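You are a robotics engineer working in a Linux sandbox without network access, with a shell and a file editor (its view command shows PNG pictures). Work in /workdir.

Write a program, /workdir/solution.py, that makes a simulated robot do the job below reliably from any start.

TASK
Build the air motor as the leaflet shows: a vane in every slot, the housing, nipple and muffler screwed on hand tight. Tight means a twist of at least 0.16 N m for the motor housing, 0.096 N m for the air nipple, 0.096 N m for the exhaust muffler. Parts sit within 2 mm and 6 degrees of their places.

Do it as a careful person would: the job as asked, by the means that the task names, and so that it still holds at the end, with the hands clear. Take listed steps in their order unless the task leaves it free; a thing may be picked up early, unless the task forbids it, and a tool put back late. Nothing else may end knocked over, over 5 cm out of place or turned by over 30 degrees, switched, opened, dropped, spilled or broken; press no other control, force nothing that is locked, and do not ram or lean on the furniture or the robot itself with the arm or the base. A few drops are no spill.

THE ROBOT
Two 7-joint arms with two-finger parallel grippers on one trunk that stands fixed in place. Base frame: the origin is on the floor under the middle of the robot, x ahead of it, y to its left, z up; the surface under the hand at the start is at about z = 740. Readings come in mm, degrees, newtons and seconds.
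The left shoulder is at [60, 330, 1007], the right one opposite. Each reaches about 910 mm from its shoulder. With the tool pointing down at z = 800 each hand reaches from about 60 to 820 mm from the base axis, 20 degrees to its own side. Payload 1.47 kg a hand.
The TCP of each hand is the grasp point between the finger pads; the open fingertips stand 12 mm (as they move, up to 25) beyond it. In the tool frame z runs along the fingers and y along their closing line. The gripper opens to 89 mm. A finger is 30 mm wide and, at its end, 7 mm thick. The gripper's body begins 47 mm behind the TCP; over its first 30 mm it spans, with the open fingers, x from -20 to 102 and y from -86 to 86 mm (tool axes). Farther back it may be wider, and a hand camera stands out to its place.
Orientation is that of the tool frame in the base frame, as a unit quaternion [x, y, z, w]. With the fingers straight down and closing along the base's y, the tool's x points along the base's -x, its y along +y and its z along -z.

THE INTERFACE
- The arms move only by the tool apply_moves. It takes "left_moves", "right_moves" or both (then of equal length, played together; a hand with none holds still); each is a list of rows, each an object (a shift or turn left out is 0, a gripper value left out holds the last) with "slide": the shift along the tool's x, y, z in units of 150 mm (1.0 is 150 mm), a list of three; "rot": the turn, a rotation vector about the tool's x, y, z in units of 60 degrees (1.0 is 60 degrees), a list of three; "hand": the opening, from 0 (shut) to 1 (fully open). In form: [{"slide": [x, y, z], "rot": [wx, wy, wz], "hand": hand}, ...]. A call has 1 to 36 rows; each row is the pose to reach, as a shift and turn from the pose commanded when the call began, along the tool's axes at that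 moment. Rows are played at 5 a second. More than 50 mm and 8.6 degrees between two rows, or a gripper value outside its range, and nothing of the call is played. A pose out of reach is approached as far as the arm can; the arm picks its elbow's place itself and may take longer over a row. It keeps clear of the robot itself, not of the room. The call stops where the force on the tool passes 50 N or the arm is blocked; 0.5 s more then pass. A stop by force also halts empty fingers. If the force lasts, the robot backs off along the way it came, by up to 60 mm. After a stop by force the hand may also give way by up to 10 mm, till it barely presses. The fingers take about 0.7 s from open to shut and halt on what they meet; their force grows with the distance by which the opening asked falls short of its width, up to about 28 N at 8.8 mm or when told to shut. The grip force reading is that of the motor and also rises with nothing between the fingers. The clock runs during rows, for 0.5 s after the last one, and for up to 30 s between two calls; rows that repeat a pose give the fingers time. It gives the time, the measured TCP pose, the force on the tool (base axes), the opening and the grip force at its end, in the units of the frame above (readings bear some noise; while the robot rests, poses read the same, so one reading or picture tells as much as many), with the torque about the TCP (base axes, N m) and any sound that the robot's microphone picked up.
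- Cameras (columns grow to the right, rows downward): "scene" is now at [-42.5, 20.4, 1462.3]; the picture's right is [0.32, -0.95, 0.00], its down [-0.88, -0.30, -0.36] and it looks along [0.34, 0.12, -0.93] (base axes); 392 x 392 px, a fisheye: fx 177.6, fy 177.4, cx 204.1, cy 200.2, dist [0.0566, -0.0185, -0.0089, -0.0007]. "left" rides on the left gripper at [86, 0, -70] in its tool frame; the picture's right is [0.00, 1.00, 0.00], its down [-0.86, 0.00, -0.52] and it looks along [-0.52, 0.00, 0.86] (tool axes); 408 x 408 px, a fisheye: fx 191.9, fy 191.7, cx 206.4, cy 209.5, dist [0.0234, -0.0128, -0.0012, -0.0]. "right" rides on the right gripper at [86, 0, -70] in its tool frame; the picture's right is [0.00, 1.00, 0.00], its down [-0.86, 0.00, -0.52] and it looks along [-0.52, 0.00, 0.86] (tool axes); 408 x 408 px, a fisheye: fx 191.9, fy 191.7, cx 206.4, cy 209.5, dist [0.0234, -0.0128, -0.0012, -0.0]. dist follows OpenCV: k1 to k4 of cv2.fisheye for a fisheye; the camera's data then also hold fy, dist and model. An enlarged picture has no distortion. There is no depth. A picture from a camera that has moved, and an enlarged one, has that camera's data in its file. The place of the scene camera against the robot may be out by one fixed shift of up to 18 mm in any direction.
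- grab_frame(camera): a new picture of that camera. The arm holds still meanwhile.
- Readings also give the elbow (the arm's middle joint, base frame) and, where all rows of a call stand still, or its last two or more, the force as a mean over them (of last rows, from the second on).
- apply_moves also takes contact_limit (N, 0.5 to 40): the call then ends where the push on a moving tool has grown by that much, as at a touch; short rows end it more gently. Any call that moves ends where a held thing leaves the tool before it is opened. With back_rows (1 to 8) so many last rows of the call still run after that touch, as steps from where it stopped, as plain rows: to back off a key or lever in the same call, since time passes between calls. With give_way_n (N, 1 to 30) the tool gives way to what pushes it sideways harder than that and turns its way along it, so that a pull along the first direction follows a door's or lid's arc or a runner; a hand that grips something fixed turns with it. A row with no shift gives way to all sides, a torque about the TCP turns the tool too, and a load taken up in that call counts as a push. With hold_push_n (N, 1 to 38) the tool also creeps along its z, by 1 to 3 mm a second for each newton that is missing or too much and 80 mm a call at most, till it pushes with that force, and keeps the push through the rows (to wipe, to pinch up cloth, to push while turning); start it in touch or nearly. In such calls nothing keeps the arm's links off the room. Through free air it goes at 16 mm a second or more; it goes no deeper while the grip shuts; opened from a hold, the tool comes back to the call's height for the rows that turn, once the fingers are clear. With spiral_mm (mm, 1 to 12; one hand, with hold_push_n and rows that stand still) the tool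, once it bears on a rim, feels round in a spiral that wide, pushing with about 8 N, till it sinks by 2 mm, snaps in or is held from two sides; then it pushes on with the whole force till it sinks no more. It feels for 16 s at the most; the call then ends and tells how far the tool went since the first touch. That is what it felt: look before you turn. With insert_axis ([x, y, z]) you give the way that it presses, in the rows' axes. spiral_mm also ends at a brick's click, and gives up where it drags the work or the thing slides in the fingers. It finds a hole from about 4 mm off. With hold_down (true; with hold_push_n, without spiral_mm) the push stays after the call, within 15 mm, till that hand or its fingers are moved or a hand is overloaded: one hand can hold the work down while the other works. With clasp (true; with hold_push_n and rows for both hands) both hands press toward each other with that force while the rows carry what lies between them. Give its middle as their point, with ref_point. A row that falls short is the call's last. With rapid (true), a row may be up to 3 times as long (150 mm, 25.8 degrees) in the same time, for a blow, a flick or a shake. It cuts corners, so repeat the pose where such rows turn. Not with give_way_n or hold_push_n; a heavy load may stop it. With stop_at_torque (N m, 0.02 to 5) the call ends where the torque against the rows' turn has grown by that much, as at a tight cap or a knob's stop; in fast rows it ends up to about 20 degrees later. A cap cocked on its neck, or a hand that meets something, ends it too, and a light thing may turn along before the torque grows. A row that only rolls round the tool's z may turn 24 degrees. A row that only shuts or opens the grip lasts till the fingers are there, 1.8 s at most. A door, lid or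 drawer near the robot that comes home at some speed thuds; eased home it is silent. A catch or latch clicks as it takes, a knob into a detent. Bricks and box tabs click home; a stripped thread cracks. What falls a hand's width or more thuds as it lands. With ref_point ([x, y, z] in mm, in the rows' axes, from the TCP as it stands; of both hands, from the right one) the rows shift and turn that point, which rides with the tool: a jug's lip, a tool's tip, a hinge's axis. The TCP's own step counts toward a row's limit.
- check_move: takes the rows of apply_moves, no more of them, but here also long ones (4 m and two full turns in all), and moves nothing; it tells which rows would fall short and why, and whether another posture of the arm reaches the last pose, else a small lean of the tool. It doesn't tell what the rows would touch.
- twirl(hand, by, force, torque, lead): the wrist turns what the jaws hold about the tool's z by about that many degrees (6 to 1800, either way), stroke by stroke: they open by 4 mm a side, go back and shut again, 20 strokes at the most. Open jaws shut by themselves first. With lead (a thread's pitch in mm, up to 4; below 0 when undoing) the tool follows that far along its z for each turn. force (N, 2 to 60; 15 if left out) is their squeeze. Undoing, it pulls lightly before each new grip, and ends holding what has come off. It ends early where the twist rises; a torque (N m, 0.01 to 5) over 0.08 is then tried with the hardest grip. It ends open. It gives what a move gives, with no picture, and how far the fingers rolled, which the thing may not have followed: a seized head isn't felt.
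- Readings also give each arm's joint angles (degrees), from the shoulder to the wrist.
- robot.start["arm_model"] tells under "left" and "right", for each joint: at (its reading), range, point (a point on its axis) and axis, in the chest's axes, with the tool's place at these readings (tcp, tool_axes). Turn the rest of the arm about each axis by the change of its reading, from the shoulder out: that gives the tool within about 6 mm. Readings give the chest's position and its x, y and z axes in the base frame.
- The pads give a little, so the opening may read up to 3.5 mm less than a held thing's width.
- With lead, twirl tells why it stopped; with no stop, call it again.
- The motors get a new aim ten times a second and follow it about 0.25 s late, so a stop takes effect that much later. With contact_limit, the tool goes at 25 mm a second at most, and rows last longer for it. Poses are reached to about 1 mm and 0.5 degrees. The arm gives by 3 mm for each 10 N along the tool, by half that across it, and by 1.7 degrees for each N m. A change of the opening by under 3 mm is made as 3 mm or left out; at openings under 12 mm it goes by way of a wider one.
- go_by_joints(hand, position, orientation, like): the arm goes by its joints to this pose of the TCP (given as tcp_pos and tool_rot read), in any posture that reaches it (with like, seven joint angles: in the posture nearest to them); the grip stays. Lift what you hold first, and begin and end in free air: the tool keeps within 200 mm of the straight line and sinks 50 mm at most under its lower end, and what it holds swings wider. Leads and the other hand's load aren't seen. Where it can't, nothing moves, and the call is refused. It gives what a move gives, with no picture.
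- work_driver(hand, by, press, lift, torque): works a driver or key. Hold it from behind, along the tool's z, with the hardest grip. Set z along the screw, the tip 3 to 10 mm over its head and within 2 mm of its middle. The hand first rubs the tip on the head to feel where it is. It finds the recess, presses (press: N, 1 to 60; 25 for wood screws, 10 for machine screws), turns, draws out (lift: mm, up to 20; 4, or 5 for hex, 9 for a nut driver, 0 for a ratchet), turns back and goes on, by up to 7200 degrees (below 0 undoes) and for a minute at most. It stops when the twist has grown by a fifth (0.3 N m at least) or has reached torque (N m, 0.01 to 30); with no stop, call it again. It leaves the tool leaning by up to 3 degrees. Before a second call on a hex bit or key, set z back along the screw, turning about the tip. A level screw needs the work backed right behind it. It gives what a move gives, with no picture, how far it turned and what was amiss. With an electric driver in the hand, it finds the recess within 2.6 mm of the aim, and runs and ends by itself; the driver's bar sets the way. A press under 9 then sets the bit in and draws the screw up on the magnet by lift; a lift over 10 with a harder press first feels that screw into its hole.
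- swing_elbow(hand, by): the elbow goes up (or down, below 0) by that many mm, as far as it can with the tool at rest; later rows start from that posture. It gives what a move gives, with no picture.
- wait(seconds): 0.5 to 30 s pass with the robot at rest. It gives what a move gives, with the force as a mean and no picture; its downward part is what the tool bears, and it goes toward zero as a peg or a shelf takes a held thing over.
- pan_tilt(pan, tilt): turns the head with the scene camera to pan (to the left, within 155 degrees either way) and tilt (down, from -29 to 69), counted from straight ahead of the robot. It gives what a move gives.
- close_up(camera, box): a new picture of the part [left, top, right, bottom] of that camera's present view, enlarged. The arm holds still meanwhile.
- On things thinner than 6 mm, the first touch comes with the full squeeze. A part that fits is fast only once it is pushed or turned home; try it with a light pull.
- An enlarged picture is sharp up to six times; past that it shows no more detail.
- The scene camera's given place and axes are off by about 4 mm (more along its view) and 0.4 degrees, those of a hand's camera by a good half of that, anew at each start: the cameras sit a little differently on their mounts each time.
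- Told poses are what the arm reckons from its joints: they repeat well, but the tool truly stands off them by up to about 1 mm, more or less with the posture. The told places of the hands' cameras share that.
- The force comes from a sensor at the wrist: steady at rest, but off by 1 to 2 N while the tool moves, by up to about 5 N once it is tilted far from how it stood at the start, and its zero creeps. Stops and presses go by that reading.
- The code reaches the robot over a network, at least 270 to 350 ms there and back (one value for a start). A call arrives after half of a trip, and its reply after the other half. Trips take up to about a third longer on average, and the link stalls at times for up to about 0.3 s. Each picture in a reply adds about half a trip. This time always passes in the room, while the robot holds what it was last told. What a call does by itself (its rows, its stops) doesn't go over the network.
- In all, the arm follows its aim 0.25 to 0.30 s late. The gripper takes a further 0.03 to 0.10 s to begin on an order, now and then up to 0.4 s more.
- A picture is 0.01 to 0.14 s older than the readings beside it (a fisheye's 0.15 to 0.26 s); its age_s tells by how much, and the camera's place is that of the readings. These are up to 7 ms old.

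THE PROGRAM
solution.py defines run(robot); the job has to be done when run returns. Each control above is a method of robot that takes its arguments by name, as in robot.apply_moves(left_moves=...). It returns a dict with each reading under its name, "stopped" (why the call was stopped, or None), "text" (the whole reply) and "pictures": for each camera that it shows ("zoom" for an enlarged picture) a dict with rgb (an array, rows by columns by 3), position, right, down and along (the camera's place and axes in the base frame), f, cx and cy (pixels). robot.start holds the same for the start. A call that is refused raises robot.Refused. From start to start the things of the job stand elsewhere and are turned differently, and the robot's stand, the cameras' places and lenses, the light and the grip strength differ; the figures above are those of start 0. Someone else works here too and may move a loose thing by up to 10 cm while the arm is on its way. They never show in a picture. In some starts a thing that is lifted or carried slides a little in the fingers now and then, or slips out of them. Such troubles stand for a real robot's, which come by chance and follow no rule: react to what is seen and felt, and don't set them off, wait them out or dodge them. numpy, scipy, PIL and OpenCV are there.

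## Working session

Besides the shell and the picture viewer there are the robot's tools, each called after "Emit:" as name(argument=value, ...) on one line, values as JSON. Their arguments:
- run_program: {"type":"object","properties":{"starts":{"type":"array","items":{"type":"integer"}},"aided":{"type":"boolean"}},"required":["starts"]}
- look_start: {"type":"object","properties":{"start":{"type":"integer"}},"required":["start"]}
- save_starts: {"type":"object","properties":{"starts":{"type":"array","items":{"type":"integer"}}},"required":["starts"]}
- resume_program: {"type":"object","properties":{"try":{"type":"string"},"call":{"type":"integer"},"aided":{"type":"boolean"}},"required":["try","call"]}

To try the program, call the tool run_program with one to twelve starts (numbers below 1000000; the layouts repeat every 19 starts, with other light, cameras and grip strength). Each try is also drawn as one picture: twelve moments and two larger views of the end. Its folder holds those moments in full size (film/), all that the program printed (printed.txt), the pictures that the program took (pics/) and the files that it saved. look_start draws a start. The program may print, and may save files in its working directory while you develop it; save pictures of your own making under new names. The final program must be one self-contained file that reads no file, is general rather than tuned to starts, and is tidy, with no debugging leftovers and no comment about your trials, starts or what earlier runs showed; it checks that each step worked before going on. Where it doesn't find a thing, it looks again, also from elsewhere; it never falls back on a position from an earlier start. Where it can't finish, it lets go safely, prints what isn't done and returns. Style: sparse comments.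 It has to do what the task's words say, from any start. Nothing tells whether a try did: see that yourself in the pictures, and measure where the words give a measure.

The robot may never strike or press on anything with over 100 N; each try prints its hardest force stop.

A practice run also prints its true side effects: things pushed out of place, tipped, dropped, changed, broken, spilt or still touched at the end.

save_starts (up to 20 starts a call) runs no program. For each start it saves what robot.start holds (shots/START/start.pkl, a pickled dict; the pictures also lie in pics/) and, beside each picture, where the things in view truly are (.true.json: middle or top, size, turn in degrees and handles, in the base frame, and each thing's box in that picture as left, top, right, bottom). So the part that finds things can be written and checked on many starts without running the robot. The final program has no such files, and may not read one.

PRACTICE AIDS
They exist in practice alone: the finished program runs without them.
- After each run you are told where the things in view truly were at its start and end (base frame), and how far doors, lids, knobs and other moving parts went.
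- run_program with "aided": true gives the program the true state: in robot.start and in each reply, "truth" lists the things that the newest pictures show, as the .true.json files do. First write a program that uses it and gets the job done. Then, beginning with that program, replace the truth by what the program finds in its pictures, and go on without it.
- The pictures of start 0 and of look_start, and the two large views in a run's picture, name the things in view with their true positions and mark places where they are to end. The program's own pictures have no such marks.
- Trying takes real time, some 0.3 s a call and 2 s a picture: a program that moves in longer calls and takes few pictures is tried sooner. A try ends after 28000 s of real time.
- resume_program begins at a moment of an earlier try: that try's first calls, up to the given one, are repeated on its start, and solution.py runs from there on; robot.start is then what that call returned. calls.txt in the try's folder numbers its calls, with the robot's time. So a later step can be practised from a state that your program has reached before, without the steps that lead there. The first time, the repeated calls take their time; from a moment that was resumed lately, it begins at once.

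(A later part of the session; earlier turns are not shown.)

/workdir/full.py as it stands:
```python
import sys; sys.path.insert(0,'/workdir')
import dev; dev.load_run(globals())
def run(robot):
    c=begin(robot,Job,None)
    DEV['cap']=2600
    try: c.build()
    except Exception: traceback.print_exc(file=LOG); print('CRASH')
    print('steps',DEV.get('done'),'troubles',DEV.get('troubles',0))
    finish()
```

View /workdir/runs/042_start71/film.png

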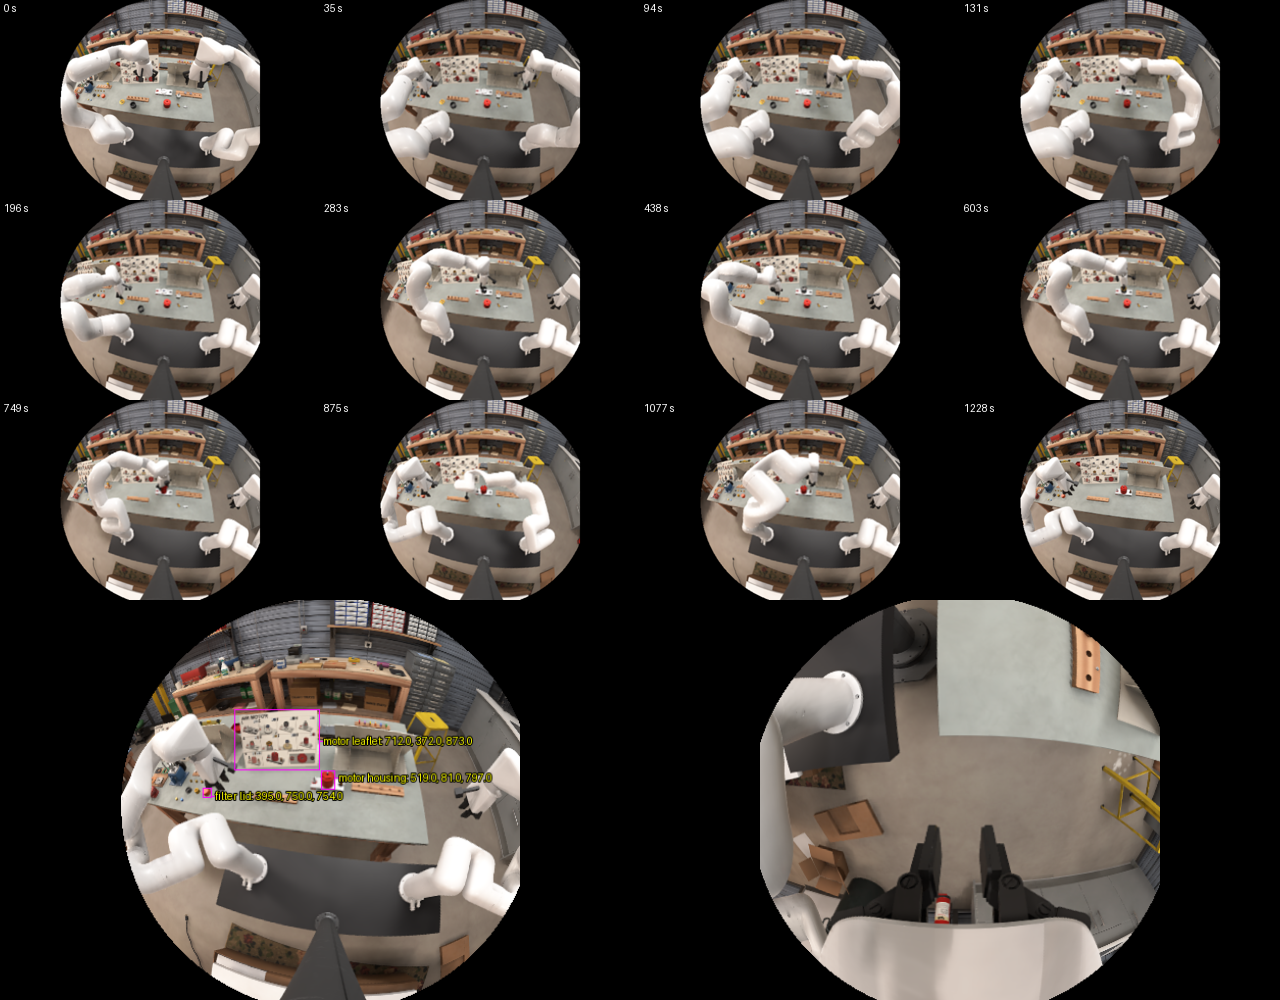

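```bash
cd /workdir && awk '{printf "%s:%s:%s ", $1,$2,substr($4,1,2)} END{print ""}' runs/042_start71/calls.txt | fold -w 220; cat devrun.py | head -120; cat dev.py
```

```text
1:0.9:ap 2:3.8:ap 3:6.1:go 4:7.5:ap 5:10.6:ap 6:12.9:go 7:16.8:ap 8:17.1:cl 9:17.5:cl 10:18.1:cl 11:24.2:ap 12:24.5:cl 13:27.3:ap 14:30.0:ap 15:30.3:cl 16:30.8:cl 17:31.4:cl 18:33.6:ap 19:33.9:cl 20:35.0:cl 21:37.0:cl 22
:38.2:cl 23:39.8:cl 24:43.7:ap 25:44.0:cl 26:44.8:cl 27:46.7:cl 28:51.1:ap 29:54.3:ap 30:55.8:ap 31:56.1:cl 32:57.3:ap 33:59.2:ap 34:60.7:ap 35:61.0:cl 36:62.2:ap 37:64.5:ap 38:65.9:ap 39:66.3:cl 40:71.3:ap 41:75.0:ap 42
:75.7:cl 43:80.1:ap 44:82.3:ap 45:82.7:cl 46:83.2:cl 47:84.3:cl 48:87.4:ap 49:93.8:ap 50:95.7:ap 51:96.0:cl 52:97.9:ap 53:99.8:ap 54:102.2:ap 55:103.5:ap 56:105.1:ap 57:106.4:ap 58:108.4:ap 59:109.7:ap 60:110.9:ap 61:112
.6:ap 62:115.8:ap 63:117.4:ap 64:117.8:cl 65:118.3:cl 66:119.9:ap 67:123.0:ap 68:123.3:cl 69:123.9:cl 70:127.0:ap 71:128.2:ap 72:130.7:ap 73:132.0:ap 74:133.5:ap 75:135.1:ap 76:135.4:cl 77:137.1:ap 78:141.3:ap 79:143.8:a
p 80:144.1:cl 81:144.8:cl 82:152.0:ap 83:159.9:ap 84:162.1:ap 85:162.4:cl 86:163.9:ap 87:165.1:ap 88:166.6:ap 89:173.9:ap 90:174.2:cl 91:174.8:cl 92:177.6:cl 93:180.2:cl 94:184.8:ap 95:186.3:ap 96:186.6:cl 97:187.8:ap 98
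:189.5:ap 99:190.9:ap 100:191.2:cl 101:192.5:ap 102:194.3:ap 103:195.8:ap 104:196.1:cl 105:203.7:ap 106:206.8:ap 107:208.6:ap 108:208.9:cl 109:210.4:ap 110:212.9:ap 111:214.3:ap 112:216.2:ap 113:217.8:ap 114:218.7:ap 115
:219.8:ap 116:221.1:ap 117:222.3:ap 118:224.0:ap 119:227.0:ap 120:227.3:cl 121:227.9:cl 122:232.9:ap 123:234.3:ap 124:234.6:cl 125:235.9:ap 126:237.5:ap 127:239.0:ap 128:239.3:cl 129:240.5:ap 130:242.4:ap 131:243.8:ap 13
2:244.1:cl 133:251.5:ap 134:254.6:ap 135:256.4:ap 136:256.7:cl 137:258.2:ap 138:260.7:ap 139:262.5:ap 140:264.1:ap 141:268.6:ap 142:270.3:ap 143:270.6:cl 144:271.2:cl 145:272.8:ap 146:274.3:ap 147:274.6:cl 148:275.2:cl 1
49:279.5:ap 150:280.8:ap 151:283.3:ap 152:283.6:cl 153:284.3:cl 154:286.7:ap 155:289.9:ap 156:291.6:ap 157:291.9:cl 158:293.4:ap 159:296.1:ap 160:297.5:ap 161:299.1:ap 162:300.6:ap 163:302.2:ap 164:306.6:ap 165:308.2:ap 
166:308.5:cl 167:309.1:cl 168:311.6:ap 169:311.9:cl 170:312.4:cl 171:318.3:ap 172:319.5:ap 173:322.0:ap 174:322.3:cl 175:323.0:cl 176:328.3:ap 177:330.1:ap 178:330.4:cl 179:331.9:ap 180:334.4:ap 181:335.6:ap 182:337.3:ap
 183:342.7:ap 184:344.4:ap 185:344.7:cl 186:345.1:cl 187:345.8:cl 188:348.4:ap 189:348.7:cl 190:349.4:cl 191:353.5:ap 192:354.8:ap 193:357.2:ap 194:357.6:cl 195:358.2:cl 196:358.9:cl 197:361.6:ap 198:366.1:ap 199:367.9:a
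p 200:368.2:cl 201:369.7:ap 202:372.1:ap 203:373.4:ap 204:375.1:ap 205:379.1:ap 206:380.8:ap 207:381.1:cl 208:381.6:cl 209:382.3:cl 210:384.9:ap 211:385.2:cl 212:385.8:cl 213:390.0:ap 214:391.3:ap 215:393.7:ap 216:394.0:
cl 217:394.7:cl 218:395.4:cl 219:398.1:ap 220:400.9:ap 221:402.8:ap 222:403.1:cl 223:404.5:ap 224:407.0:ap 225:408.5:ap 226:410.1:ap 227:413.9:ap 228:415.6:ap 229:415.9:cl 230:416.4:cl 231:417.1:cl 232:419.6:ap 233:419.9
:cl 234:420.7:cl 235:424.9:ap 236:426.6:ap 237:429.0:ap 238:429.3:cl 239:430.0:cl 240:430.6:cl 241:433.0:ap 242:435.4:ap 243:437.3:ap 244:437.6:cl 245:439.1:ap 246:441.5:ap 247:442.8:ap 248:444.4:ap 249:448.4:ap 250:450.
1:ap 251:450.4:cl 252:450.9:cl 253:451.6:cl 254:454.2:ap 255:454.5:cl 256:455.2:cl 257:459.4:ap 258:460.6:ap 259:463.1:ap 260:463.4:cl 261:464.2:cl 262:464.8:cl 263:466.9:ap 264:469.7:ap 265:471.6:ap 266:471.9:cl 267:473
.3:ap 268:475.8:ap 269:477.1:ap 270:478.7:ap 271:484.3:ap 272:485.9:ap 273:486.2:cl 274:486.8:cl 275:487.5:cl 276:490.1:ap 277:490.4:cl 278:491.2:cl 279:495.2:ap 280:496.4:ap 281:498.9:ap 282:499.2:cl 283:499.9:cl 284:50
0.6:cl 285:502.4:ap 286:506.7:ap 287:508.6:ap 288:508.9:cl 289:510.3:ap 290:512.8:ap 291:514.3:ap 292:515.9:ap 293:522.9:ap 294:524.5:ap 295:524.8:cl 296:525.3:cl 297:526.1:cl 298:528.7:ap 299:529.0:cl 300:529.8:cl 301:5
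34.0:ap 302:535.2:ap 303:537.7:ap 304:538.0:cl 305:538.7:cl 306:539.5:cl 307:541.7:ap 308:549.8:ap 309:551.1:ap 310:553.1:ap 311:553.5:cl 312:555.0:ap 313:557.4:ap 314:558.9:ap 315:560.5:ap 316:567.4:ap 317:568.9:ap 318:
569.2:cl 319:569.8:cl 320:571.5:ap 321:573.4:ap 322:573.7:cl 323:574.3:cl 324:579.5:ap 325:582.1:ap 326:583.9:ap 327:586.9:ap 328:587.2:cl 329:587.9:cl 330:589.5:ap 331:589.8:cl 332:591.5:ap 333:591.8:cl 334:596.9:ap 335
:599.6:ap 336:601.3:ap 337:602.5:ap 338:605.0:ap 339:605.3:cl 340:606.0:cl 341:608.4:ap 342:608.7:cl 343:610.4:ap 344:614.2:ap 345:620.2:ap 346:622.7:ap 347:623.0:cl 348:623.7:cl 349:627.8:ap 350:633.9:ap 351:635.8:ap 35
2:636.1:cl 353:638.0:ap 354:639.9:ap 355:642.1:ap 356:643.4:ap 357:645.0:ap 358:646.3:ap 359:648.4:ap 360:649.6:ap 361:650.9:ap 362:652.6:ap 363:660.8:ap 364:662.4:ap 365:663.9:ap 366:664.2:cl 367:664.9:cl 368:667.4:ap 3
69:667.7:cl 370:668.3:cl 371:673.3:ap 372:674.5:ap 373:677.0:ap 374:679.4:ap 375:679.7:cl 376:681.4:ap 377:685.6:ap 378:688.1:ap 379:688.4:cl 380:689.2:cl 381:694.6:ap 382:698.9:ap 383:700.6:ap 384:700.9:cl 385:702.4:ap 
386:705.1:ap 387:706.9:ap 388:708.6:ap 389:711.7:ap 390:713.2:ap 391:713.5:cl 392:714.1:cl 393:717.6:ap 394:718.0:cl 395:718.6:cl 396:725.3:ap 397:726.5:ap 398:729.0:ap 399:729.3:cl 400:730.0:cl 401:732.3:ap 402:734.7:ap
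 403:736.2:ap 404:736.5:cl 405:738.1:ap 406:741.2:ap 407:742.7:ap 408:745.3:ap 409:747.0:ap 410:749.2:ap 411:750.5:ap 412:753.5:ap 413:754.8:ap 414:757.1:ap 415:758.3:ap 416:760.6:ap 417:761.9:ap 418:764.1:ap 419:765.4:a
p 420:768.5:ap 421:769.7:ap 422:772.0:ap 423:773.8:ap 424:776.0:ap 425:777.3:ap 426:779.6:ap 427:781.0:ap 428:782.3:ap 429:784.6:ap 430:785.8:ap 431:788.1:ap 432:789.4:ap 433:792.0:ap 434:793.3:ap 435:795.6:ap 436:796.8:
ap 437:799.1:ap 438:800.3:ap 439:802.6:ap 440:804.1:ap 441:806.3:ap 442:807.6:ap 443:809.9:ap 444:811.1:ap 445:814.6:ap 446:815.8:ap 447:818.1:ap 448:819.4:ap 449:821.6:ap 450:822.9:ap 451:825.1:ap 452:826.4:ap 453:828.3
:ap 454:829.9:ap 455:831.3:ap 456:832.8:ap 457:834.3:ap 458:835.7:ap 459:837.0:ap 460:839.6:ap 461:840.0:cl 462:840.7:cl 463:845.7:ap 464:848.9:ap 465:851.0:ap 466:851.3:cl 467:852.8:ap 468:855.3:ap 469:856.5:ap 470:858.
2:ap 471:864.2:ap 472:866.3:ap 473:866.6:cl 474:867.2:cl 475:868.9:ap 476:871.2:ap 477:871.5:cl 478:872.1:cl 479:875.1:ap 480:876.4:ap 481:878.8:ap 482:879.1:cl 483:879.9:cl 484:885.6:ap 485:892.8:ap 486:894.5:ap 487:894
.8:cl 488:896.5:ap 489:899.5:ap 490:900.8:ap 491:902.6:ap 492:903.9:ap 493:905.8:ap 494:907.0:ap 495:909.3:ap 496:910.6:ap 497:912.4:ap 498:913.7:ap 499:915.5:ap 500:916.8:ap 501:918.6:ap 502:919.9:ap 503:921.8:ap 504:92
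3.0:ap 505:924.9:ap 506:926.1:ap 507:928.0:ap 508:929.2:ap 509:931.1:ap 510:932.4:ap 511:934.2:ap 512:935.5:ap 513:937.3:ap 514:938.6:ap 515:940.4:ap 516:941.7:ap 517:943.6:ap 518:944.8:ap 519:946.7:ap 520:947.9:ap 521:9
49.8:ap 522:951.0:ap 523:952.9:ap 524:954.2:ap 525:956.0:ap 526:957.3:ap 527:959.2:ap 528:960.4:ap 529:962.3:ap 530:963.7:ap 531:965.0:ap 532:966.9:ap 533:968.1:ap 534:970.0:ap 535:971.2:ap 536:973.9:ap 537:976.0:ap 538:
977.8:ap 539:979.1:ap 540:981.0:ap 541:982.2:ap 542:984.1:ap 543:985.4:ap 544:987.2:ap 545:988.5:ap 546:990.3:ap 547:991.6:ap 548:993.5:ap 549:994.7:ap 550:996.6:ap 551:998.1:ap 552:999.9:ap 553:1001.2:ap 554:1003.0:ap 5
55:1004.3:ap 556:1006.2:ap 557:1007.4:ap 558:1009.3:ap 559:1010.5:ap 560:1012.4:ap 561:1014.0:ap 562:1015.5:ap 563:1016.9:ap 564:1018.4:ap 565:1019.9:ap 566:1021.3:ap 567:1022.8:ap 568:1024.0:ap 569:1026.7:ap 570:1027.0:
cl 571:1027.7:cl 572:1029.9:ap 573:1037.8:ap 574:1039.9:ap 575:1040.2:cl 576:1041.7:ap 577:1044.2:ap 578:1045.6:ap 579:1046.9:ap 580:1048.5:ap 581:1053.8:ap 582:1055.8:ap 583:1056.1:cl 584:1056.7:cl 585:1058.4:ap 586:106
0.7:ap 587:1061.0:cl 588:1061.6:cl 589:1064.9:ap 590:1066.2:ap 591:1068.6:ap 592:1069.0:cl 593:1069.7:cl 594:1071.9:ap 595:1077.2:ap 596:1078.9:ap 597:1079.2:cl 598:1080.8:ap 599:1083.9:ap 600:1085.1:ap 601:1087.0:ap 602
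:1088.3:ap 603:1090.1:ap 604:1091.9:ap 605:1094.2:ap 606:1096.0:ap 607:1097.9:ap 608:1099.1:ap 609:1101.0:ap 610:1102.2:ap 611:1104.1:ap 612:1105.5:ap 613:1106.8:ap 614:1108.7:ap 615:1109.9:ap 616:1111.8:ap 617:1113.0:ap
 618:1114.9:ap 619:1116.2:ap 620:1118.1:ap 621:1119.6:ap 622:1121.4:ap 623:1122.7:ap 624:1124.6:ap 625:1125.8:ap 626:1127.7:ap 627:1128.9:ap 628:1130.8:ap 629:1132.2:ap 630:1133.5:ap 631:1135.4:ap 632:1136.7:ap 633:1138.
5:ap 634:1139.8:ap 635:1141.6:ap 636:1142.9:ap 637:1144.8:ap 638:1146.0:ap 639:1148.3:ap 640:1149.5:ap 641:1151.4:ap 642:1152.6:ap 643:1154.5:ap 644:1155.8:ap 645:1157.6:ap 646:1159.1:ap 647:1160.3:ap 648:1162.2:ap 649:1
163.5:ap 650:1165.3:ap 651:1166.6:ap 652:1168.9:ap 653:1170.2:ap 654:1172.1:ap 655:1173.6:ap 656:1175.4:ap 657:1176.7:ap 658:1178.6:ap 659:1180.0:ap 660:1182.7:ap 661:1184.7:ap 662:1186.6:ap 663:1187.8:ap 664:1189.7:ap 6
65:1191.0:ap 666:1192.8:ap 667:1194.1:ap 668:1196.0:ap 669:1197.2:ap 670:1199.1:ap 671:1200.3:ap 672:1202.2:ap 673:1203.5:ap 674:1205.3:ap 675:1206.6:ap 676:1208.0:ap 677:1209.3:ap 678:1210.8:ap 679:1212.3:ap 680:1213.8:
ap 681:1215.0:ap 682:1217.7:ap 683:1218.0:cl 684:1218.7:cl 685:1220.5:ap 686:1221.9:ap 687:1226.0:ap 688:1227.7:ap 
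"""logging, state saving and resuming for practice runs (exec'd into the program's namespace)"""
import time,traceback
class Counting:
    def __init__(s,robot,n=0): s._r,s.n=robot,n; s.truth=None; s.start=robot.start; s.Refused=robot.Refused
    def __getattr__(s,k):
        f=getattr(s._r,k)
        def g(**a):
            s.n+=1
            if DEV['cell'].link.reading['t']>DEV.get('cap',1e9): raise RuntimeError('time cap')
            cut=DEV.pop('inject',None) if k=='apply_moves' else None
            if cut:
                key=[x for x in a if x.endswith('_moves')][0]; rows=a[key][:cut+3]; w=DEV['cell'].link.reading[key[:-5]+'opening']
                for row in rows[cut:]: row['hand']=min(1,(w+12)/89)
                f(**{key:rows}); s.n+=1; r=dict(f(**{key:[{'hand':0}]*4})); r['stopped']='INJECTED drop'; log('INJECT',cut); return r
            r=f(**a); s.truth=r.get('truth',s.truth)
            extra=[l for l in r.get('text','').split('\n') if any(w in l.lower() for w in('sound','heard','thud','crack','click'))]
            if extra: log('SOUND',extra)
            if r.get('stopped') and 'changed by as much' not in r['stopped'] and 'the torque' not in r['stopped']: log('STOP',r['stopped'][:200])
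            return r
        return g
DEV={}
LOG=open('log.txt','w')
def log(*a): print(f"[{DEV['robot'].n} {DEV['cell'].link.reading['t']:.0f}s]",*a,flush=True,file=LOG)
def note(kind,*a):
    if kind in('see','held','confirm'):
        view,thing,T,score,others=a; n=DEV['robot'].n
        d=spot(T)-spot(thing.frame); r=turn_of(T@inv(thing.frame))
        if kind=='held': R=thing.carrier.tool[:3,:3]; d=(middle_of(thing.shape,T)-thing.middle)@R; r=r@R
        if kind=='see' and thing.carrier: d=spot(inv(thing.carrier.frame)@T)
        log(kind,thing.shape.name,f'{score:.2f}',show(T),'d',d,'r',r.round(1))
        Image.fromarray(draw(view,[(thing.shape,T)],2,others,f'{n} {kind} {thing.shape.name} {score:.2f}')).save(f'o{n:03d}.jpg',quality=88)
        DEV.setdefault('views',[]).append((n,kind,thing.shape.name,dump(view),thing.frame,T,[(s.name,S) for s,S in others],[(x.tool,x.opening) for x in DEV['cell'].arms]))
    elif kind=='inspect':
        views,thing,T,score,others=a; n=DEV['robot'].n
        log(kind,thing.shape.name,f'{score:.2f}',show(T),'seed',spot(thing.frame))
        Image.fromarray(np.hstack([draw(v,[(thing.shape,T)],1,others,f'{n} {kind} {score:.2f}') for v in views])).save(f'o{n:03d}.jpg',quality=88)
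        DEV.setdefault('views',[]).append((n,kind,thing.shape.name,[dump(v) for v in views],thing.frame,T,[(shape_names().get(id(s)),S) for s,S in others],truth()))
    elif kind=='overview':
        view,thing=a; n=DEV['robot'].n; Image.fromarray(view.rgb).save(f'o{n:03d}.jpg',quality=88)
        DEV.setdefault('views',[]).append((n,kind,thing.shape.name,dump(view),thing.frame,None,[(shape_names().get(id(s)),S) for s,S in DEV['cell'].others(thing)],truth()))
    elif kind in('down','grip','align','lower','touch'):
        arm,goal=a[:2]; st=DEV['cell'].link.reading.get('stopped')
        log(kind,'off',spot(arm.tool)-spot(goal),turn_of(arm.tool@inv(goal)).round(1),'F',arm.read('ft_force'),*[np.round(x,2) for x in a[2:]],st or '')
    elif kind=='STEP': DEV['done']=a[0]; log('=====',*a); save_state(DEV['cell'])
    elif kind=='TROUBLE': log('TROUBLE',*a); DEV['troubles']=DEV.get('troubles',0)+1
    else: log(kind,*[np.round(x,2) if isinstance(x,(float,np.ndarray)) else x for x in a])
def truth(): return DEV['robot'].truth
def shape_names(): return {id(v):k for k,v in globals().items() if isinstance(v,Shape)}
def save_state(cell,tag=''):
    N=shape_names(); n=DEV['robot'].n; objs=cell.things+cell.arms
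    st=dict(n=n,done=DEV.get('done',0),bench=cell.bench,centre=cell.centre,start=DEV['start'],things=[(N[id(t.shape)],t.local,objs.index(t.carrier) if t.carrier else None,{k:v for k,v in vars(t).items() if k not in('shape','local','carrier','source')}|{'src':(objs.index(t.source[0]) if t.source[0] else None,t.source[1])}) for t in cell.things],mounts=[a.mount for a in cell.arms],mounted=[cell.things.index(t) for t in cell.mounted])
    pickle.dump(st,open(f'state{n}.pkl','wb')); log('STATE',tag)
def begin(robot,cls,resume=None):
    st=pickle.load(open('/workdir/runs/'+resume,'rb')) if resume else None
    R=Counting(robot,st['n'] if st else 0); now=robot.start
    if st: R.start=st['start']
    DEV.update(robot=R,start={k:v for k,v in R.start.items() if k!='truth'}); cell=DEV['cell']=cls(R)
    if st:
        cell.link.reading=now; cell.bench=st['bench']; cell.centre=st.get('centre'); DEV['done']=st.get('done',0)
        cell.things=[Thing(globals()[n],L) for n,L,_,_ in st['things']]; objs=cell.things+cell.arms
        for t,(_,_,c,extra) in zip(cell.things,st['things']): t.carrier=objs[c] if c is not None else None; vars(t).update(extra)
        for t in cell.things:
            k,L=vars(t).pop('src',(None,t.local)); t.source=(objs[k] if k is not None else None,L)
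        cell.mounted=[cell.things[k] for k in st['mounted']]
        for a,m in zip(cell.arms,st['mounts']): a.mount=m; a.calibrated=True
    return cell
def finish(): pickle.dump(DEV.get('views',[]),open('views.pkl','wb'))

def inject(seed,odds):
    """practice only: opens the hand at a random point of a part's first carry, with the given odds by part name"""
    rng=np.random.default_rng(seed); go=Arm.go; pick=Handling.pick; todo={}
    def picked(cell,part,plan):
        if id(part) not in todo: todo[id(part)]=rng.uniform(-0.25,1) if rng.random()<odds.get(part.shape.name,0) else None
        pick(cell,part,plan)
    def patched(arm,poses,opening=None):
        held=DEV['cell'].carried(arm); f=todo.get(id(held[0])) if held else None
        if f is not None and (f<0 or len(poses)>8):
            DEV['inject']=3 if f<0 else max(1,min(33,int(f*len(poses)))); todo[id(held[0])]=None; log('DROP',held[0].shape.name,f'{f:.2f}')
        go(arm,poses,opening)
    Arm.go=patched; Handling.pick=picked
"""development helpers: load src pieces into a namespace, draw fits"""
import glob,pickle,sys,os
def source():
    return ''.join(open(f).read() for f in sorted(glob.glob('/workdir/src/[a-z]_*.py')))
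def load(ns):
    for f in sorted(glob.glob('/workdir/src/[a-z]_*.py')): exec(compile(open(f).read(),f,'exec'),ns)
    exec(compile(open('/workdir/devtools.py').read(),'devtools','exec'),ns)
def load_run(ns):
    load(ns); exec(compile(open('/workdir/devrun.py').read(),'devrun','exec'),ns)
```

```bash
cd /workdir && cp solution.py old/final_042.py && cp full.py solution.py && cat tr.sh
```

```text
#!/bin/bash
# tr.sh run: the troubles of a run in short
for f in runs/$1*/log.txt; do echo "## $(dirname $f|cut -c6-)"; grep -E "=====|DROP|TROUBLE|SHORT|Error|drag|STOP" $f | grep -v INJECTED | sed -E 's/===== [0-9]+ /==/; s/TROUBLE //; s/^\[([0-9]+) [0-9]+s\] /\1 /; s/putting on the //; s/the //g' | cut -c1-${2:-48} | awk '/==/{p=$0;next}{if(p)printf "\n%s: ",p;p="";printf "%s; ",$0}END{print "\nlast " p}'; done
```

Emit:
run_program(starts=[71,73,75,76,77,78,79,80,81,82])

```text
start 71: the program ran to its end; ended at 1495 s after 820 calls; force stops 0; side effects: none; picture: runs/043_start71/film.png
truly, at the start (base frame, mm): motor bearing middle [530.0, -133.0, 768.0], turned -90.0 degrees; motor bearing middle [530.0, -189.0, 768.0], turned -90.0 degrees; cylinder liner middle [330.0, 344.0, 758.0], turned -21.0 degrees; slotted rotor middle [476.0, -66.0, 780.0], turned -107.0 degrees; rotor vane middle [410.0, 415.0, 762.0], turned 0.0 degrees; rotor vane middle [410.0, 379.0, 762.0], turned 0.0 degrees; rotor vane middle [410.0, 343.0, 762.0], turned 0.0 degrees; rotor vane middle [410.0, 307.0, 762.0], turned 0.0 degrees; rotor vane middle [410.0, 271.0, 762.0], turned 0.0 degrees; rotor vane middle [410.0, 235.0, 762.0], turned 0.0 degrees; end plate middle [359.0, 481.0, 747.0], turned 91.0 degrees; motor housing middle [382.0, 32.0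, 774.0], turned 170.0 degrees; air nipple middle [381.0, -139.0, 748.0], turned 6.0 degrees; exhaust muffler middle [390.0, -73.0, 748.0], turned 122.0 degrees; motor manifold middle [520.0, 80.0, 777.0], turned -90.0 degrees; motor leaflet middle [712.0, 372.0, 873.0], turned -82.0 degrees
truly, at the end (base frame, mm): motor bearing middle [520.0, 80.0, 770.0], turned 87.0 degrees; motor bearing middle [520.0, 80.0, 820.0], turned 31.0 degrees; cylinder liner middle [520.0, 80.0, 792.0], turned -89.0 degrees; slotted rotor middle [520.0, 80.0, 806.0], turned 76.0 degrees; rotor vane middle [509.0, 68.0, 792.0], turned -134.0 degrees; rotor vane middle [530.0, 90.0, 792.0], turned 46.0 degrees; rotor vane middle [524.0, 66.0, 792.0], turned -74.0 degrees; rotor vane middle [534.0, 76.0, 792.0], turned -14.0 degrees; end plate middle [520.0, 80.0, 817.0], turned -91.0 degrees; motor housing middle [520.0, 80.0, 797.0], turned 167.0 degrees; air nipple middle [520.0, 146.0, 775.0], turned 60.0 degrees; exhaust muffler middle [520.0, 14.0, 774.0], turned 107.0 degrees; filter lid middle [395.0, 750.0, 754.0], turned -90.0 degrees; oil dipstick middle [535.0, 732.0, 785.0], turned -90.0 degrees; motor leaflet middle [712.0, 372.0, 873.0], turned -82.0 degrees; acorn nut middle [465.0, 785.0, 750.0], turned -90.0 degrees
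The air motor is built.
steps 17 troubles 3

start 73: the program ran to its end; ended at 1235 s after 648 calls; force stops 0; side effects: none; picture: runs/043_start73/film.png
truly, at the start (base frame, mm): motor bearing middle [530.0, -133.0, 768.0], turned -90.0 degrees; motor bearing middle [530.0, -189.0, 768.0], turned -90.0 degrees; cylinder liner middle [318.0, 320.0, 758.0], turned 69.0 degrees; slotted rotor middle [428.0, -270.0, 780.0], turned -34.0 degrees; rotor vane middle [410.0, 415.0, 762.0], turned 0.0 degrees; rotor vane middle [410.0, 379.0, 762.0], turned 0.0 degrees; rotor vane middle [410.0, 343.0, 762.0], turned 0.0 degrees; rotor vane middle [410.0, 307.0, 762.0], turned 0.0 degrees; rotor vane middle [410.0, 271.0, 762.0], turned 0.0 degrees; rotor vane middle [410.0, 235.0, 762.0], turned 0.0 degrees; end plate middle [362.0, 153.0, 747.0], turned 45.0 degrees; motor housing middle [436.0, -166.0, 774.0], turned 79.0 degrees; air nipple middle [586.0, -268.0, 748.0], turned -33.0 degrees; exhaust muffler middle [549.0, -347.0, 748.0], turned 83.0 degrees; motor leaflet middle [707.0, 371.0, 873.0], turned -81.0 degrees; motor manifold middle [520.0, 80.0, 777.0], turned -90.0 degrees
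truly, at the end (base frame, mm): motor bearing middle [520.0, 80.0, 770.0], turned -61.0 degrees; motor bearing middle [520.0, 80.0, 820.0], turned -105.0 degrees; cylinder liner middle [520.0, 80.0, 792.0], turned -90.0 degrees; rotor vane middle [506.0, 76.0, 792.0], turned -165.0 degrees; rotor vane middle [516.0, 66.0, 792.0], turned -105.0 degrees; rotor vane middle [534.0, 84.0, 792.0], turned 15.0 degrees; rotor vane middle [530.0, 70.0, 792.0], turned -45.0 degrees; rotor vane middle [524.0, 94.0, 792.0], turned 75.0 degrees; rotor vane middle [510.0, 91.0, 792.0], turned -44.0 degrees; end plate middle [520.0, 80.0, 817.0], turned -90.0 degrees; motor housing middle [520.0, 80.0, 797.0], turned 83.0 degrees; air nipple middle [520.0, 146.0, 775.0], turned 34.0 degrees; exhaust muffler middle [521.0, 14.0, 774.0], turned 120.0 degrees; filter lid middle [395.0, 750.0, 754.0], turned -90.0 degrees; motor leaflet middle [707.0, 371.0, 873.0], turned -81.0 degrees
The air motor is built.
steps 17 troubles 0

start 75: the program ran to its end; ended at 1499 s after 764 calls; force stops 0; side effects: none; picture: runs/043_start75/film.png
truly, at the start (base frame, mm): motor bearing middle [680.0, -133.0, 768.0], turned -90.0 degrees; motor bearing middle [680.0, -189.0, 768.0], turned -90.0 degrees; cylinder liner middle [651.0, 326.0, 758.0], turned -3.0 degrees; slotted rotor middle [622.0, -285.0, 780.0], turned 60.0 degrees; rotor vane middle [560.0, 415.0, 762.0], turned 0.0 degrees; rotor vane middle [560.0, 379.0, 762.0], turned 0.0 degrees; rotor vane middle [560.0, 343.0, 762.0], turned 0.0 degrees; rotor vane middle [560.0, 307.0, 762.0], turned 0.0 degrees; rotor vane middle [560.0, 271.0, 762.0], turned 0.0 degrees; rotor vane middle [560.0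, 235.0, 762.0], turned 0.0 degrees; end plate middle [574.0, 106.0, 747.0], turned -48.0 degrees; motor housing middle [555.0, -79.0, 774.0], turned -21.0 degrees; air nipple middle [541.0, -156.0, 748.0], turned 110.0 degrees; exhaust muffler middle [693.0, -335.0, 748.0], turned 154.0 degrees; motor manifold middle [670.0, 80.0, 777.0], turned -90.0 degrees
truly, at the end (base frame, mm): motor bearing middle [670.0, 80.0, 770.0], turned -116.0 degrees; motor bearing middle [670.0, 80.0, 820.0], turned 120.0 degrees; cylinder liner middle [670.0, 80.0, 792.0], turned -89.0 degrees; slotted rotor middle [670.0, 80.0, 806.0], turned 76.0 degrees; rotor vane middle [660.0, 69.0, 792.0], turned -134.0 degrees; end plate middle [670.0, 80.0, 817.0], turned -89.0 degrees; motor housing middle [671.0, 80.0, 797.0], turned -8.0 degrees; air nipple middle [669.0, 146.0, 775.0], turned 31.0 degrees; exhaust muffler middle [672.0, 14.0, 774.0], turned 125.0 degrees
The air motor is built.
steps 17 troubles 1

start 76: the program ran to its end; ended at 1672 s after 857 calls; force stops 0; side effects: none; picture: runs/043_start76/film.png
truly, at the start (base frame, mm): motor bearing middle [680.0, -233.0, 768.0], turned -90.0 degrees; motor bearing middle [680.0, -289.0, 768.0], turned -90.0 degrees; cylinder liner middle [516.0, 429.0, 758.0], turned -164.0 degrees; slotted rotor middle [559.0, -49.0, 780.0], turned -48.0 degrees; rotor vane middle [560.0, 315.0, 762.0], turned 0.0 degrees; rotor vane middle [560.0, 279.0, 762.0], turned 0.0 degrees; rotor vane middle [560.0, 243.0, 762.0], turned 0.0 degrees; rotor vane middle [560.0, 207.0, 762.0], turned 0.0 degrees; rotor vane middle [560.0, 171.0, 762.0], turned 0.0 degrees; end plate middle [765.0, 365.0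, 747.0], turned 85.0 degrees; motor housing middle [468.0, -106.0, 774.0], turned 153.0 degrees; air nipple middle [545.0, -195.0, 748.0], turned 137.0 degrees; exhaust muffler middle [571.0, -130.0, 748.0], turned -61.0 degrees; motor manifold middle [670.0, -20.0, 777.0], turned -90.0 degrees
truly, at the end (base frame, mm): motor bearing middle [669.0, -20.0, 770.0], turned -92.0 degrees; motor bearing middle [669.0, -20.0, 820.0], turned 20.0 degrees; cylinder liner middle [669.0, -20.0, 792.0], turned -91.0 degrees; slotted rotor middle [669.0, -20.0, 806.0], turned 61.0 degrees; end plate middle [669.0, -20.0, 817.0], turned -90.0 degrees; motor housing middle [670.0, -20.0, 797.0], turned 153.0 degrees; air nipple middle [670.0, 46.0, 775.0], turned 75.0 degrees; exhaust muffler middle [670.0, -86.0, 774.0], turned 138.0 degrees; filter lid middle [545.0, 650.0, 754.0], turned -90.0 degrees; filter element middle [545.0, 730.0, 751.0], turned -90.0 degrees
The air motor is built.
steps 17 troubles 6

start 77: the program ran to its end; ended at 1338 s after 716 calls; force stops 0; side effects: none; picture: runs/043_start77/film.png
truly, at the start (base frame, mm): motor bearing middle [530.0, -283.0, 768.0], turned -90.0 degrees; motor bearing middle [530.0, -339.0, 768.0], turned -90.0 degrees; cylinder liner middle [427.0, -8.0, 758.0], turned 149.0 degrees; slotted rotor middle [333.0, -131.0, 780.0], turned 38.0 degrees; rotor vane middle [410.0, 265.0, 762.0], turned 0.0 degrees; rotor vane middle [410.0, 229.0, 762.0], turned 0.0 degrees; rotor vane middle [410.0, 193.0, 762.0], turned 0.0 degrees; rotor vane middle [410.0, 157.0, 762.0], turned 0.0 degrees; rotor vane middle [410.0, 121.0, 762.0], turned 0.0 degrees; rotor vane middle [410.0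, 85.0, 762.0], turned 0.0 degrees; end plate middle [531.0, 238.0, 747.0], turned 132.0 degrees; motor housing middle [389.0, -261.0, 774.0], turned -3.0 degrees; air nipple middle [436.0, -85.0, 748.0], turned 57.0 degrees; exhaust muffler middle [484.0, -347.0, 748.0], turned 143.0 degrees; motor leaflet middle [699.0, 182.0, 873.0], turned -87.0 degrees; motor manifold middle [520.0, -70.0, 777.0], turned -90.0 degrees
truly, at the end (base frame, mm): motor bearing middle [519.0, -71.0, 770.0], turned 62.0 degrees; motor bearing middle [519.0, -71.0, 820.0], turned 25.0 degrees; cylinder liner middle [520.0, -70.0, 792.0], turned -91.0 degrees; slotted rotor middle [519.0, -71.0, 806.0], turned -74.0 degrees; rotor vane middle [506.0, -75.0, 792.0], turned -164.0 degrees; rotor vane middle [516.0, -85.0, 792.0], turned -104.0 degrees; end plate middle [520.0, -70.0, 817.0], turned -91.0 degrees; motor housing middle [520.0, -71.0, 797.0], turned -174.0 degrees; air nipple middle [520.0, -5.0, 775.0], turned 15.0 degrees; exhaust muffler middle [519.0, -137.0, 774.0], turned 120.0 degrees; filter lid middle [395.0, 600.0, 754.0], turned -90.0 degrees; oil dipstick middle [535.0, 582.0, 785.0], turned -90.0 degrees; filter element middle [395.0, 680.0, 751.0], turned -90.0 degrees; acorn nut middle [465.0, 635.0, 750.0], turned -90.0 degrees; acorn nut middle [465.0, 685.0, 750.0], turned -90.0 degrees; stud washer middle [535.0, 635.0, 760.0], turned -90.0 degrees
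The air motor is built.
steps 17 troubles 3

start 78: the program ran to its end; ended at 1122 s after 620 calls; force stops 0; side effects: none; picture: runs/043_start78/film.png
truly, at the start (base frame, mm): motor bearing middle [630.0, -233.0, 768.0], turned -90.0 degrees; motor bearing middle [630.0, -289.0, 768.0], turned -90.0 degrees; cylinder liner middle [431.0, 308.0, 758.0], turned 63.0 degrees; slotted rotor middle [442.0, 25.0, 780.0], turned 180.0 degrees; rotor vane middle [510.0, 315.0, 762.0], turned 0.0 degrees; rotor vane middle [510.0, 279.0, 762.0], turned 0.0 degrees; rotor vane middle [510.0, 243.0, 762.0], turned 0.0 degrees; rotor vane middle [510.0, 207.0, 762.0], turned 0.0 degrees; rotor vane middle [510.0, 171.0, 762.0], turned 0.0 degrees; rotor vane middle [510.0, 135.0, 762.0], turned 0.0 degrees; end plate middle [619.0, 297.0, 747.0], turned 34.0 degrees; motor housing middle [473.0, -138.0, 774.0], turned 133.0 degrees; air nipple middle [582.0, -253.0, 748.0], turned -35.0 degrees; exhaust muffler middle [486.0, -225.0, 748.0], turned -12.0 degrees; motor manifold middle [620.0, -20.0, 777.0], turned -90.0 degrees
truly, at the end (base frame, mm): motor bearing middle [620.0, -21.0, 770.0], turned -93.0 degrees; motor bearing middle [620.0, -21.0, 820.0], turned 14.0 degrees; cylinder liner middle [620.0, -21.0, 792.0], turned -91.0 degrees; slotted rotor middle [620.0, -21.0, 806.0], turned 15.0 degrees; end plate middle [620.0, -21.0, 817.0], turned -90.0 degrees; motor housing middle [620.0, -21.0, 797.0], turned -83.0 degrees; air nipple middle [620.0, 45.0, 775.0], turned 60.0 degrees; exhaust muffler middle [620.0, -87.0, 774.0], turned 149.0 degrees; filter lid middle [495.0, 650.0, 754.0], turned -90.0 degrees;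 filter element middle [495.0, 730.0, 751.0], turned -90.0 degrees; oil dipstick middle [635.0, 632.0, 785.0], turned -90.0 degrees; acorn nut middle [565.0, 685.0, 750.0], turned -90.0 degrees
The air motor is built.
steps 17 troubles 0

start 79: the program ran to its end; ended at 2603 s after 1021 calls; force stops 0; side effects: none; picture: runs/043_start79/film.png
truly, at the start (base frame, mm): motor bearing middle [730.0, -283.0, 768.0], turned -90.0 degrees; motor bearing middle [730.0, -339.0, 768.0], turned -90.0 degrees; cylinder liner middle [626.0, -14.0, 758.0], turned -176.0 degrees; slotted rotor middle [536.0, -60.0, 780.0], turned -59.0 degrees; rotor vane middle [610.0, 265.0, 762.0], turned 0.0 degrees; rotor vane middle [610.0, 229.0, 762.0], turned 0.0 degrees; rotor vane middle [610.0, 193.0, 762.0], turned 0.0 degrees; rotor vane middle [610.0, 157.0, 762.0], turned 0.0 degrees; rotor vane middle [610.0, 121.0, 762.0], turned 0.0 degrees; rotor vane middle [610.0, 85.0, 762.0], turned 0.0 degrees; end plate middle [758.0, 258.0, 747.0], turned 46.0 degrees; motor housing middle [528.0, -198.0, 774.0], turned -121.0 degrees; air nipple middle [755.0, -181.0, 750.0], turned -97.0 degrees; exhaust muffler middle [631.0, -191.0, 748.0], turned 71.0 degrees; motor manifold middle [720.0, -70.0, 777.0], turned -90.0 degrees; fuse leaflet middle [926.0, -290.0, 873.0], turned 90.0 degrees
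truly, at the end (base frame, mm): motor bearing middle [693.0, -77.0, 770.0], turned -90.0 degrees; motor bearing middle [694.0, -77.0, 820.0], turned 1.0 degrees; cylinder liner middle [693.0, -76.0, 792.0], turned -90.0 degrees; slotted rotor middle [693.0, -77.0, 806.0], turned 89.0 degrees; end plate middle [694.0, -77.0, 817.0], turned -90.0 degrees; motor housing middle [693.0, -77.0, 797.0], turned -132.0 degrees; air nipple middle [694.0, -11.0, 775.0], turned 131.0 degrees; exhaust muffler middle [693.0, -143.0, 778.0], turned 106.0 degrees; motor manifold middle [693.0, -77.0, 777.0], turned -90.0 degrees; fuse leaflet middle [926.0, -290.0, 873.0], turned 90.0 degrees; filter lid middle [595.0, 600.0, 754.0], turned -90.0 degrees; motor leaflet middle [972.0, 164.0, 873.0], turned -89.0 degrees
CRASH
steps 17 troubles 3

start 80: the program ran to its end; ended at 1399 s after 746 calls; force stops 0; side effects: none; picture: runs/043_start80/film.png
truly, at the start (base frame, mm): motor bearing middle [580.0, -83.0, 768.0], turned -90.0 degrees; motor bearing middle [580.0, -139.0, 768.0], turned -90.0 degrees; cylinder liner middle [557.0, 321.0, 758.0], turned -62.0 degrees; slotted rotor middle [474.0, 108.0, 780.0], turned 149.0 degrees; rotor vane middle [460.0, 465.0, 762.0], turned 0.0 degrees; rotor vane middle [460.0, 429.0, 762.0], turned 0.0 degrees; rotor vane middle [460.0, 393.0, 762.0], turned 0.0 degrees; rotor vane middle [460.0, 357.0, 762.0], turned 0.0 degrees; rotor vane middle [460.0, 321.0, 762.0], turned 0.0 degrees; rotor vane middle [460.0, 285.0, 762.0], turned 0.0 degrees; end plate middle [382.0, 450.0, 747.0], turned -101.0 degrees; motor housing middle [469.0, -142.0, 774.0], turned 86.0 degrees; air nipple middle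 [397.0, -305.0, 748.0], turned 28.0 degrees; exhaust muffler middle [427.0, 1.0, 748.0], turned -96.0 degrees; fuse leaflet middle [776.0, -90.0, 873.0], turned 90.0 degrees; motor manifold middle [570.0, 130.0, 777.0], turned -90.0 degrees
truly, at the end (base frame, mm): motor bearing middle [537.0, 130.0, 770.0], turned 93.0 degrees; motor bearing middle [537.0, 129.0, 820.0], turned -22.0 degrees; cylinder liner middle [537.0, 129.0, 792.0], turned -89.0 degrees; slotted rotor middle [537.0, 129.0, 806.0], turned -15.0 degrees; end plate middle [537.0, 129.0, 817.0], turned -90.0 degrees; motor housing middle [537.0, 130.0, 797.0], turned -82.0 degrees; air nipple middle [537.0, 196.0, 775.0], turned 61.0 degrees; exhaust muffler middle [537.0, 64.0, 774.0], turned 45.0 degrees; filter lid middle [445.0, 800.0, 754.0], turned -90.0 degrees
The air motor is built.
steps 17 troubles 3

start 81: the program ran to its end; ended at 1267 s after 683 calls; force stops 0; side effects: none; picture: runs/043_start81/film.png
truly, at the start (base frame, mm): motor bearing middle [580.0, -83.0, 768.0], turned -90.0 degrees; motor bearing middle [580.0, -139.0, 768.0], turned -90.0 degrees; cylinder liner middle [574.0, 322.0, 758.0], turned 114.0 degrees; slotted rotor middle [456.0, 78.0, 780.0], turned -16.0 degrees; rotor vane middle [460.0, 465.0, 762.0], turned 0.0 degrees; rotor vane middle [460.0, 429.0, 762.0], turned 0.0 degrees; rotor vane middle [460.0, 393.0, 762.0], turned 0.0 degrees; rotor vane middle [460.0, 357.0, 762.0], turned 0.0 degrees; rotor vane middle [460.0, 321.0, 762.0], turned 0.0 degrees; rotor vane middle [460.0, 285.0, 762.0], turned 0.0 degrees; end plate middle [461.0, 195.0, 747.0], turned -152.0 degrees; motor housing middle [424.0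, -8.0, 774.0], turned -172.0 degrees; air nipple middle [410.0, -141.0, 748.0], turned 177.0 degrees; exhaust muffler middle [488.0, -82.0, 748.0], turned 1.0 degrees; motor leaflet middle [745.0, 357.0, 873.0], turned -84.0 degrees; motor manifold middle [570.0, 130.0, 777.0], turned -90.0 degrees
truly, at the end (base frame, mm): motor bearing middle [569.0, 130.0, 770.0], turned -88.0 degrees; motor bearing middle [569.0, 130.0, 820.0], turned 101.0 degrees; cylinder liner middle [568.0, 130.0, 792.0], turned -91.0 degrees; slotted rotor middle [569.0, 130.0, 806.0], turned 106.0 degrees; end plate middle [569.0, 130.0, 817.0], turned -90.0 degrees; motor housing middle [569.0, 130.0, 797.0], turned -158.0 degrees; air nipple middle [568.0, 196.0, 775.0], turned 39.0 degrees; exhaust muffler middle [569.0, 64.0, 774.0], turned 166.0 degrees; filter lid middle [445.0, 800.0, 754.0], turned -90.0 degrees
The air motor is built.
steps 17 troubles 1

start 82: the program ran to its end; ended at 1272 s after 684 calls; force stops 0; side effects: none; picture: runs/043_start82/film.png
truly, at the start (base frame, mm): motor bearing middle [580.0, -183.0, 768.0], turned -90.0 degrees; motor bearing middle [580.0, -239.0, 768.0], turned -90.0 degrees; cylinder liner middle [376.0, 255.0, 758.0], turned 8.0 degrees; slotted rotor middle [493.0, -354.0, 780.0], turned 168.0 degrees; rotor vane middle [460.0, 365.0, 762.0], turned 0.0 degrees; rotor vane middle [460.0, 329.0, 762.0], turned 0.0 degrees; rotor vane middle [460.0, 293.0, 762.0], turned 0.0 degrees; rotor vane middle [460.0, 257.0, 762.0], turned 0.0 degrees; rotor vane middle [460.0, 221.0, 762.0], turned 0.0 degrees; rotor vane middle [460.0, 185.0, 762.0], turned 0.0 degrees; end plate middle [608.0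, 179.0, 747.0], turned 160.0 degrees; motor housing middle [443.0, 43.0, 774.0], turned 91.0 degrees; air nipple middle [485.0, -38.0, 748.0], turned -92.0 degrees; exhaust muffler middle [490.0, -262.0, 748.0], turned -165.0 degrees; motor manifold middle [570.0, 30.0, 777.0], turned -90.0 degrees; fuse leaflet middle [776.0, -190.0, 873.0], turned 90.0 degrees
truly, at the end (base frame, mm): motor bearing middle [550.0, 30.0, 770.0], turned -89.0 degrees; motor bearing middle [550.0, 30.0, 820.0], turned 1.0 degrees; cylinder liner middle [550.0, 30.0, 792.0], turned -90.0 degrees; slotted rotor middle [550.0, 30.0, 806.0], turned -12.0 degrees; rotor vane middle [536.0, 26.0, 792.0], turned -163.0 degrees; end plate middle [550.0, 30.0, 817.0], turned -90.0 degrees; motor housing middle [550.0, 31.0, 797.0], turned 112.0 degrees; air nipple middle [550.0, 97.0, 775.0], turned 30.0 degrees; exhaust muffler middle [550.0, -35.0, 774.0], turned 139.0 degrees; filter lid middle [445.0, 700.0, 754.0], turned -90.0 degrees; oil dipstick middle [585.0, 682.0, 785.0], turned -90.0 degrees; acorn nut middle [515.0, 735.0, 750.0], turned -90.0 degrees; filter element middle [445.0, 780.0, 751.0], turned -90.0 degrees
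The air motor is built.
steps 17 troubles 1
```

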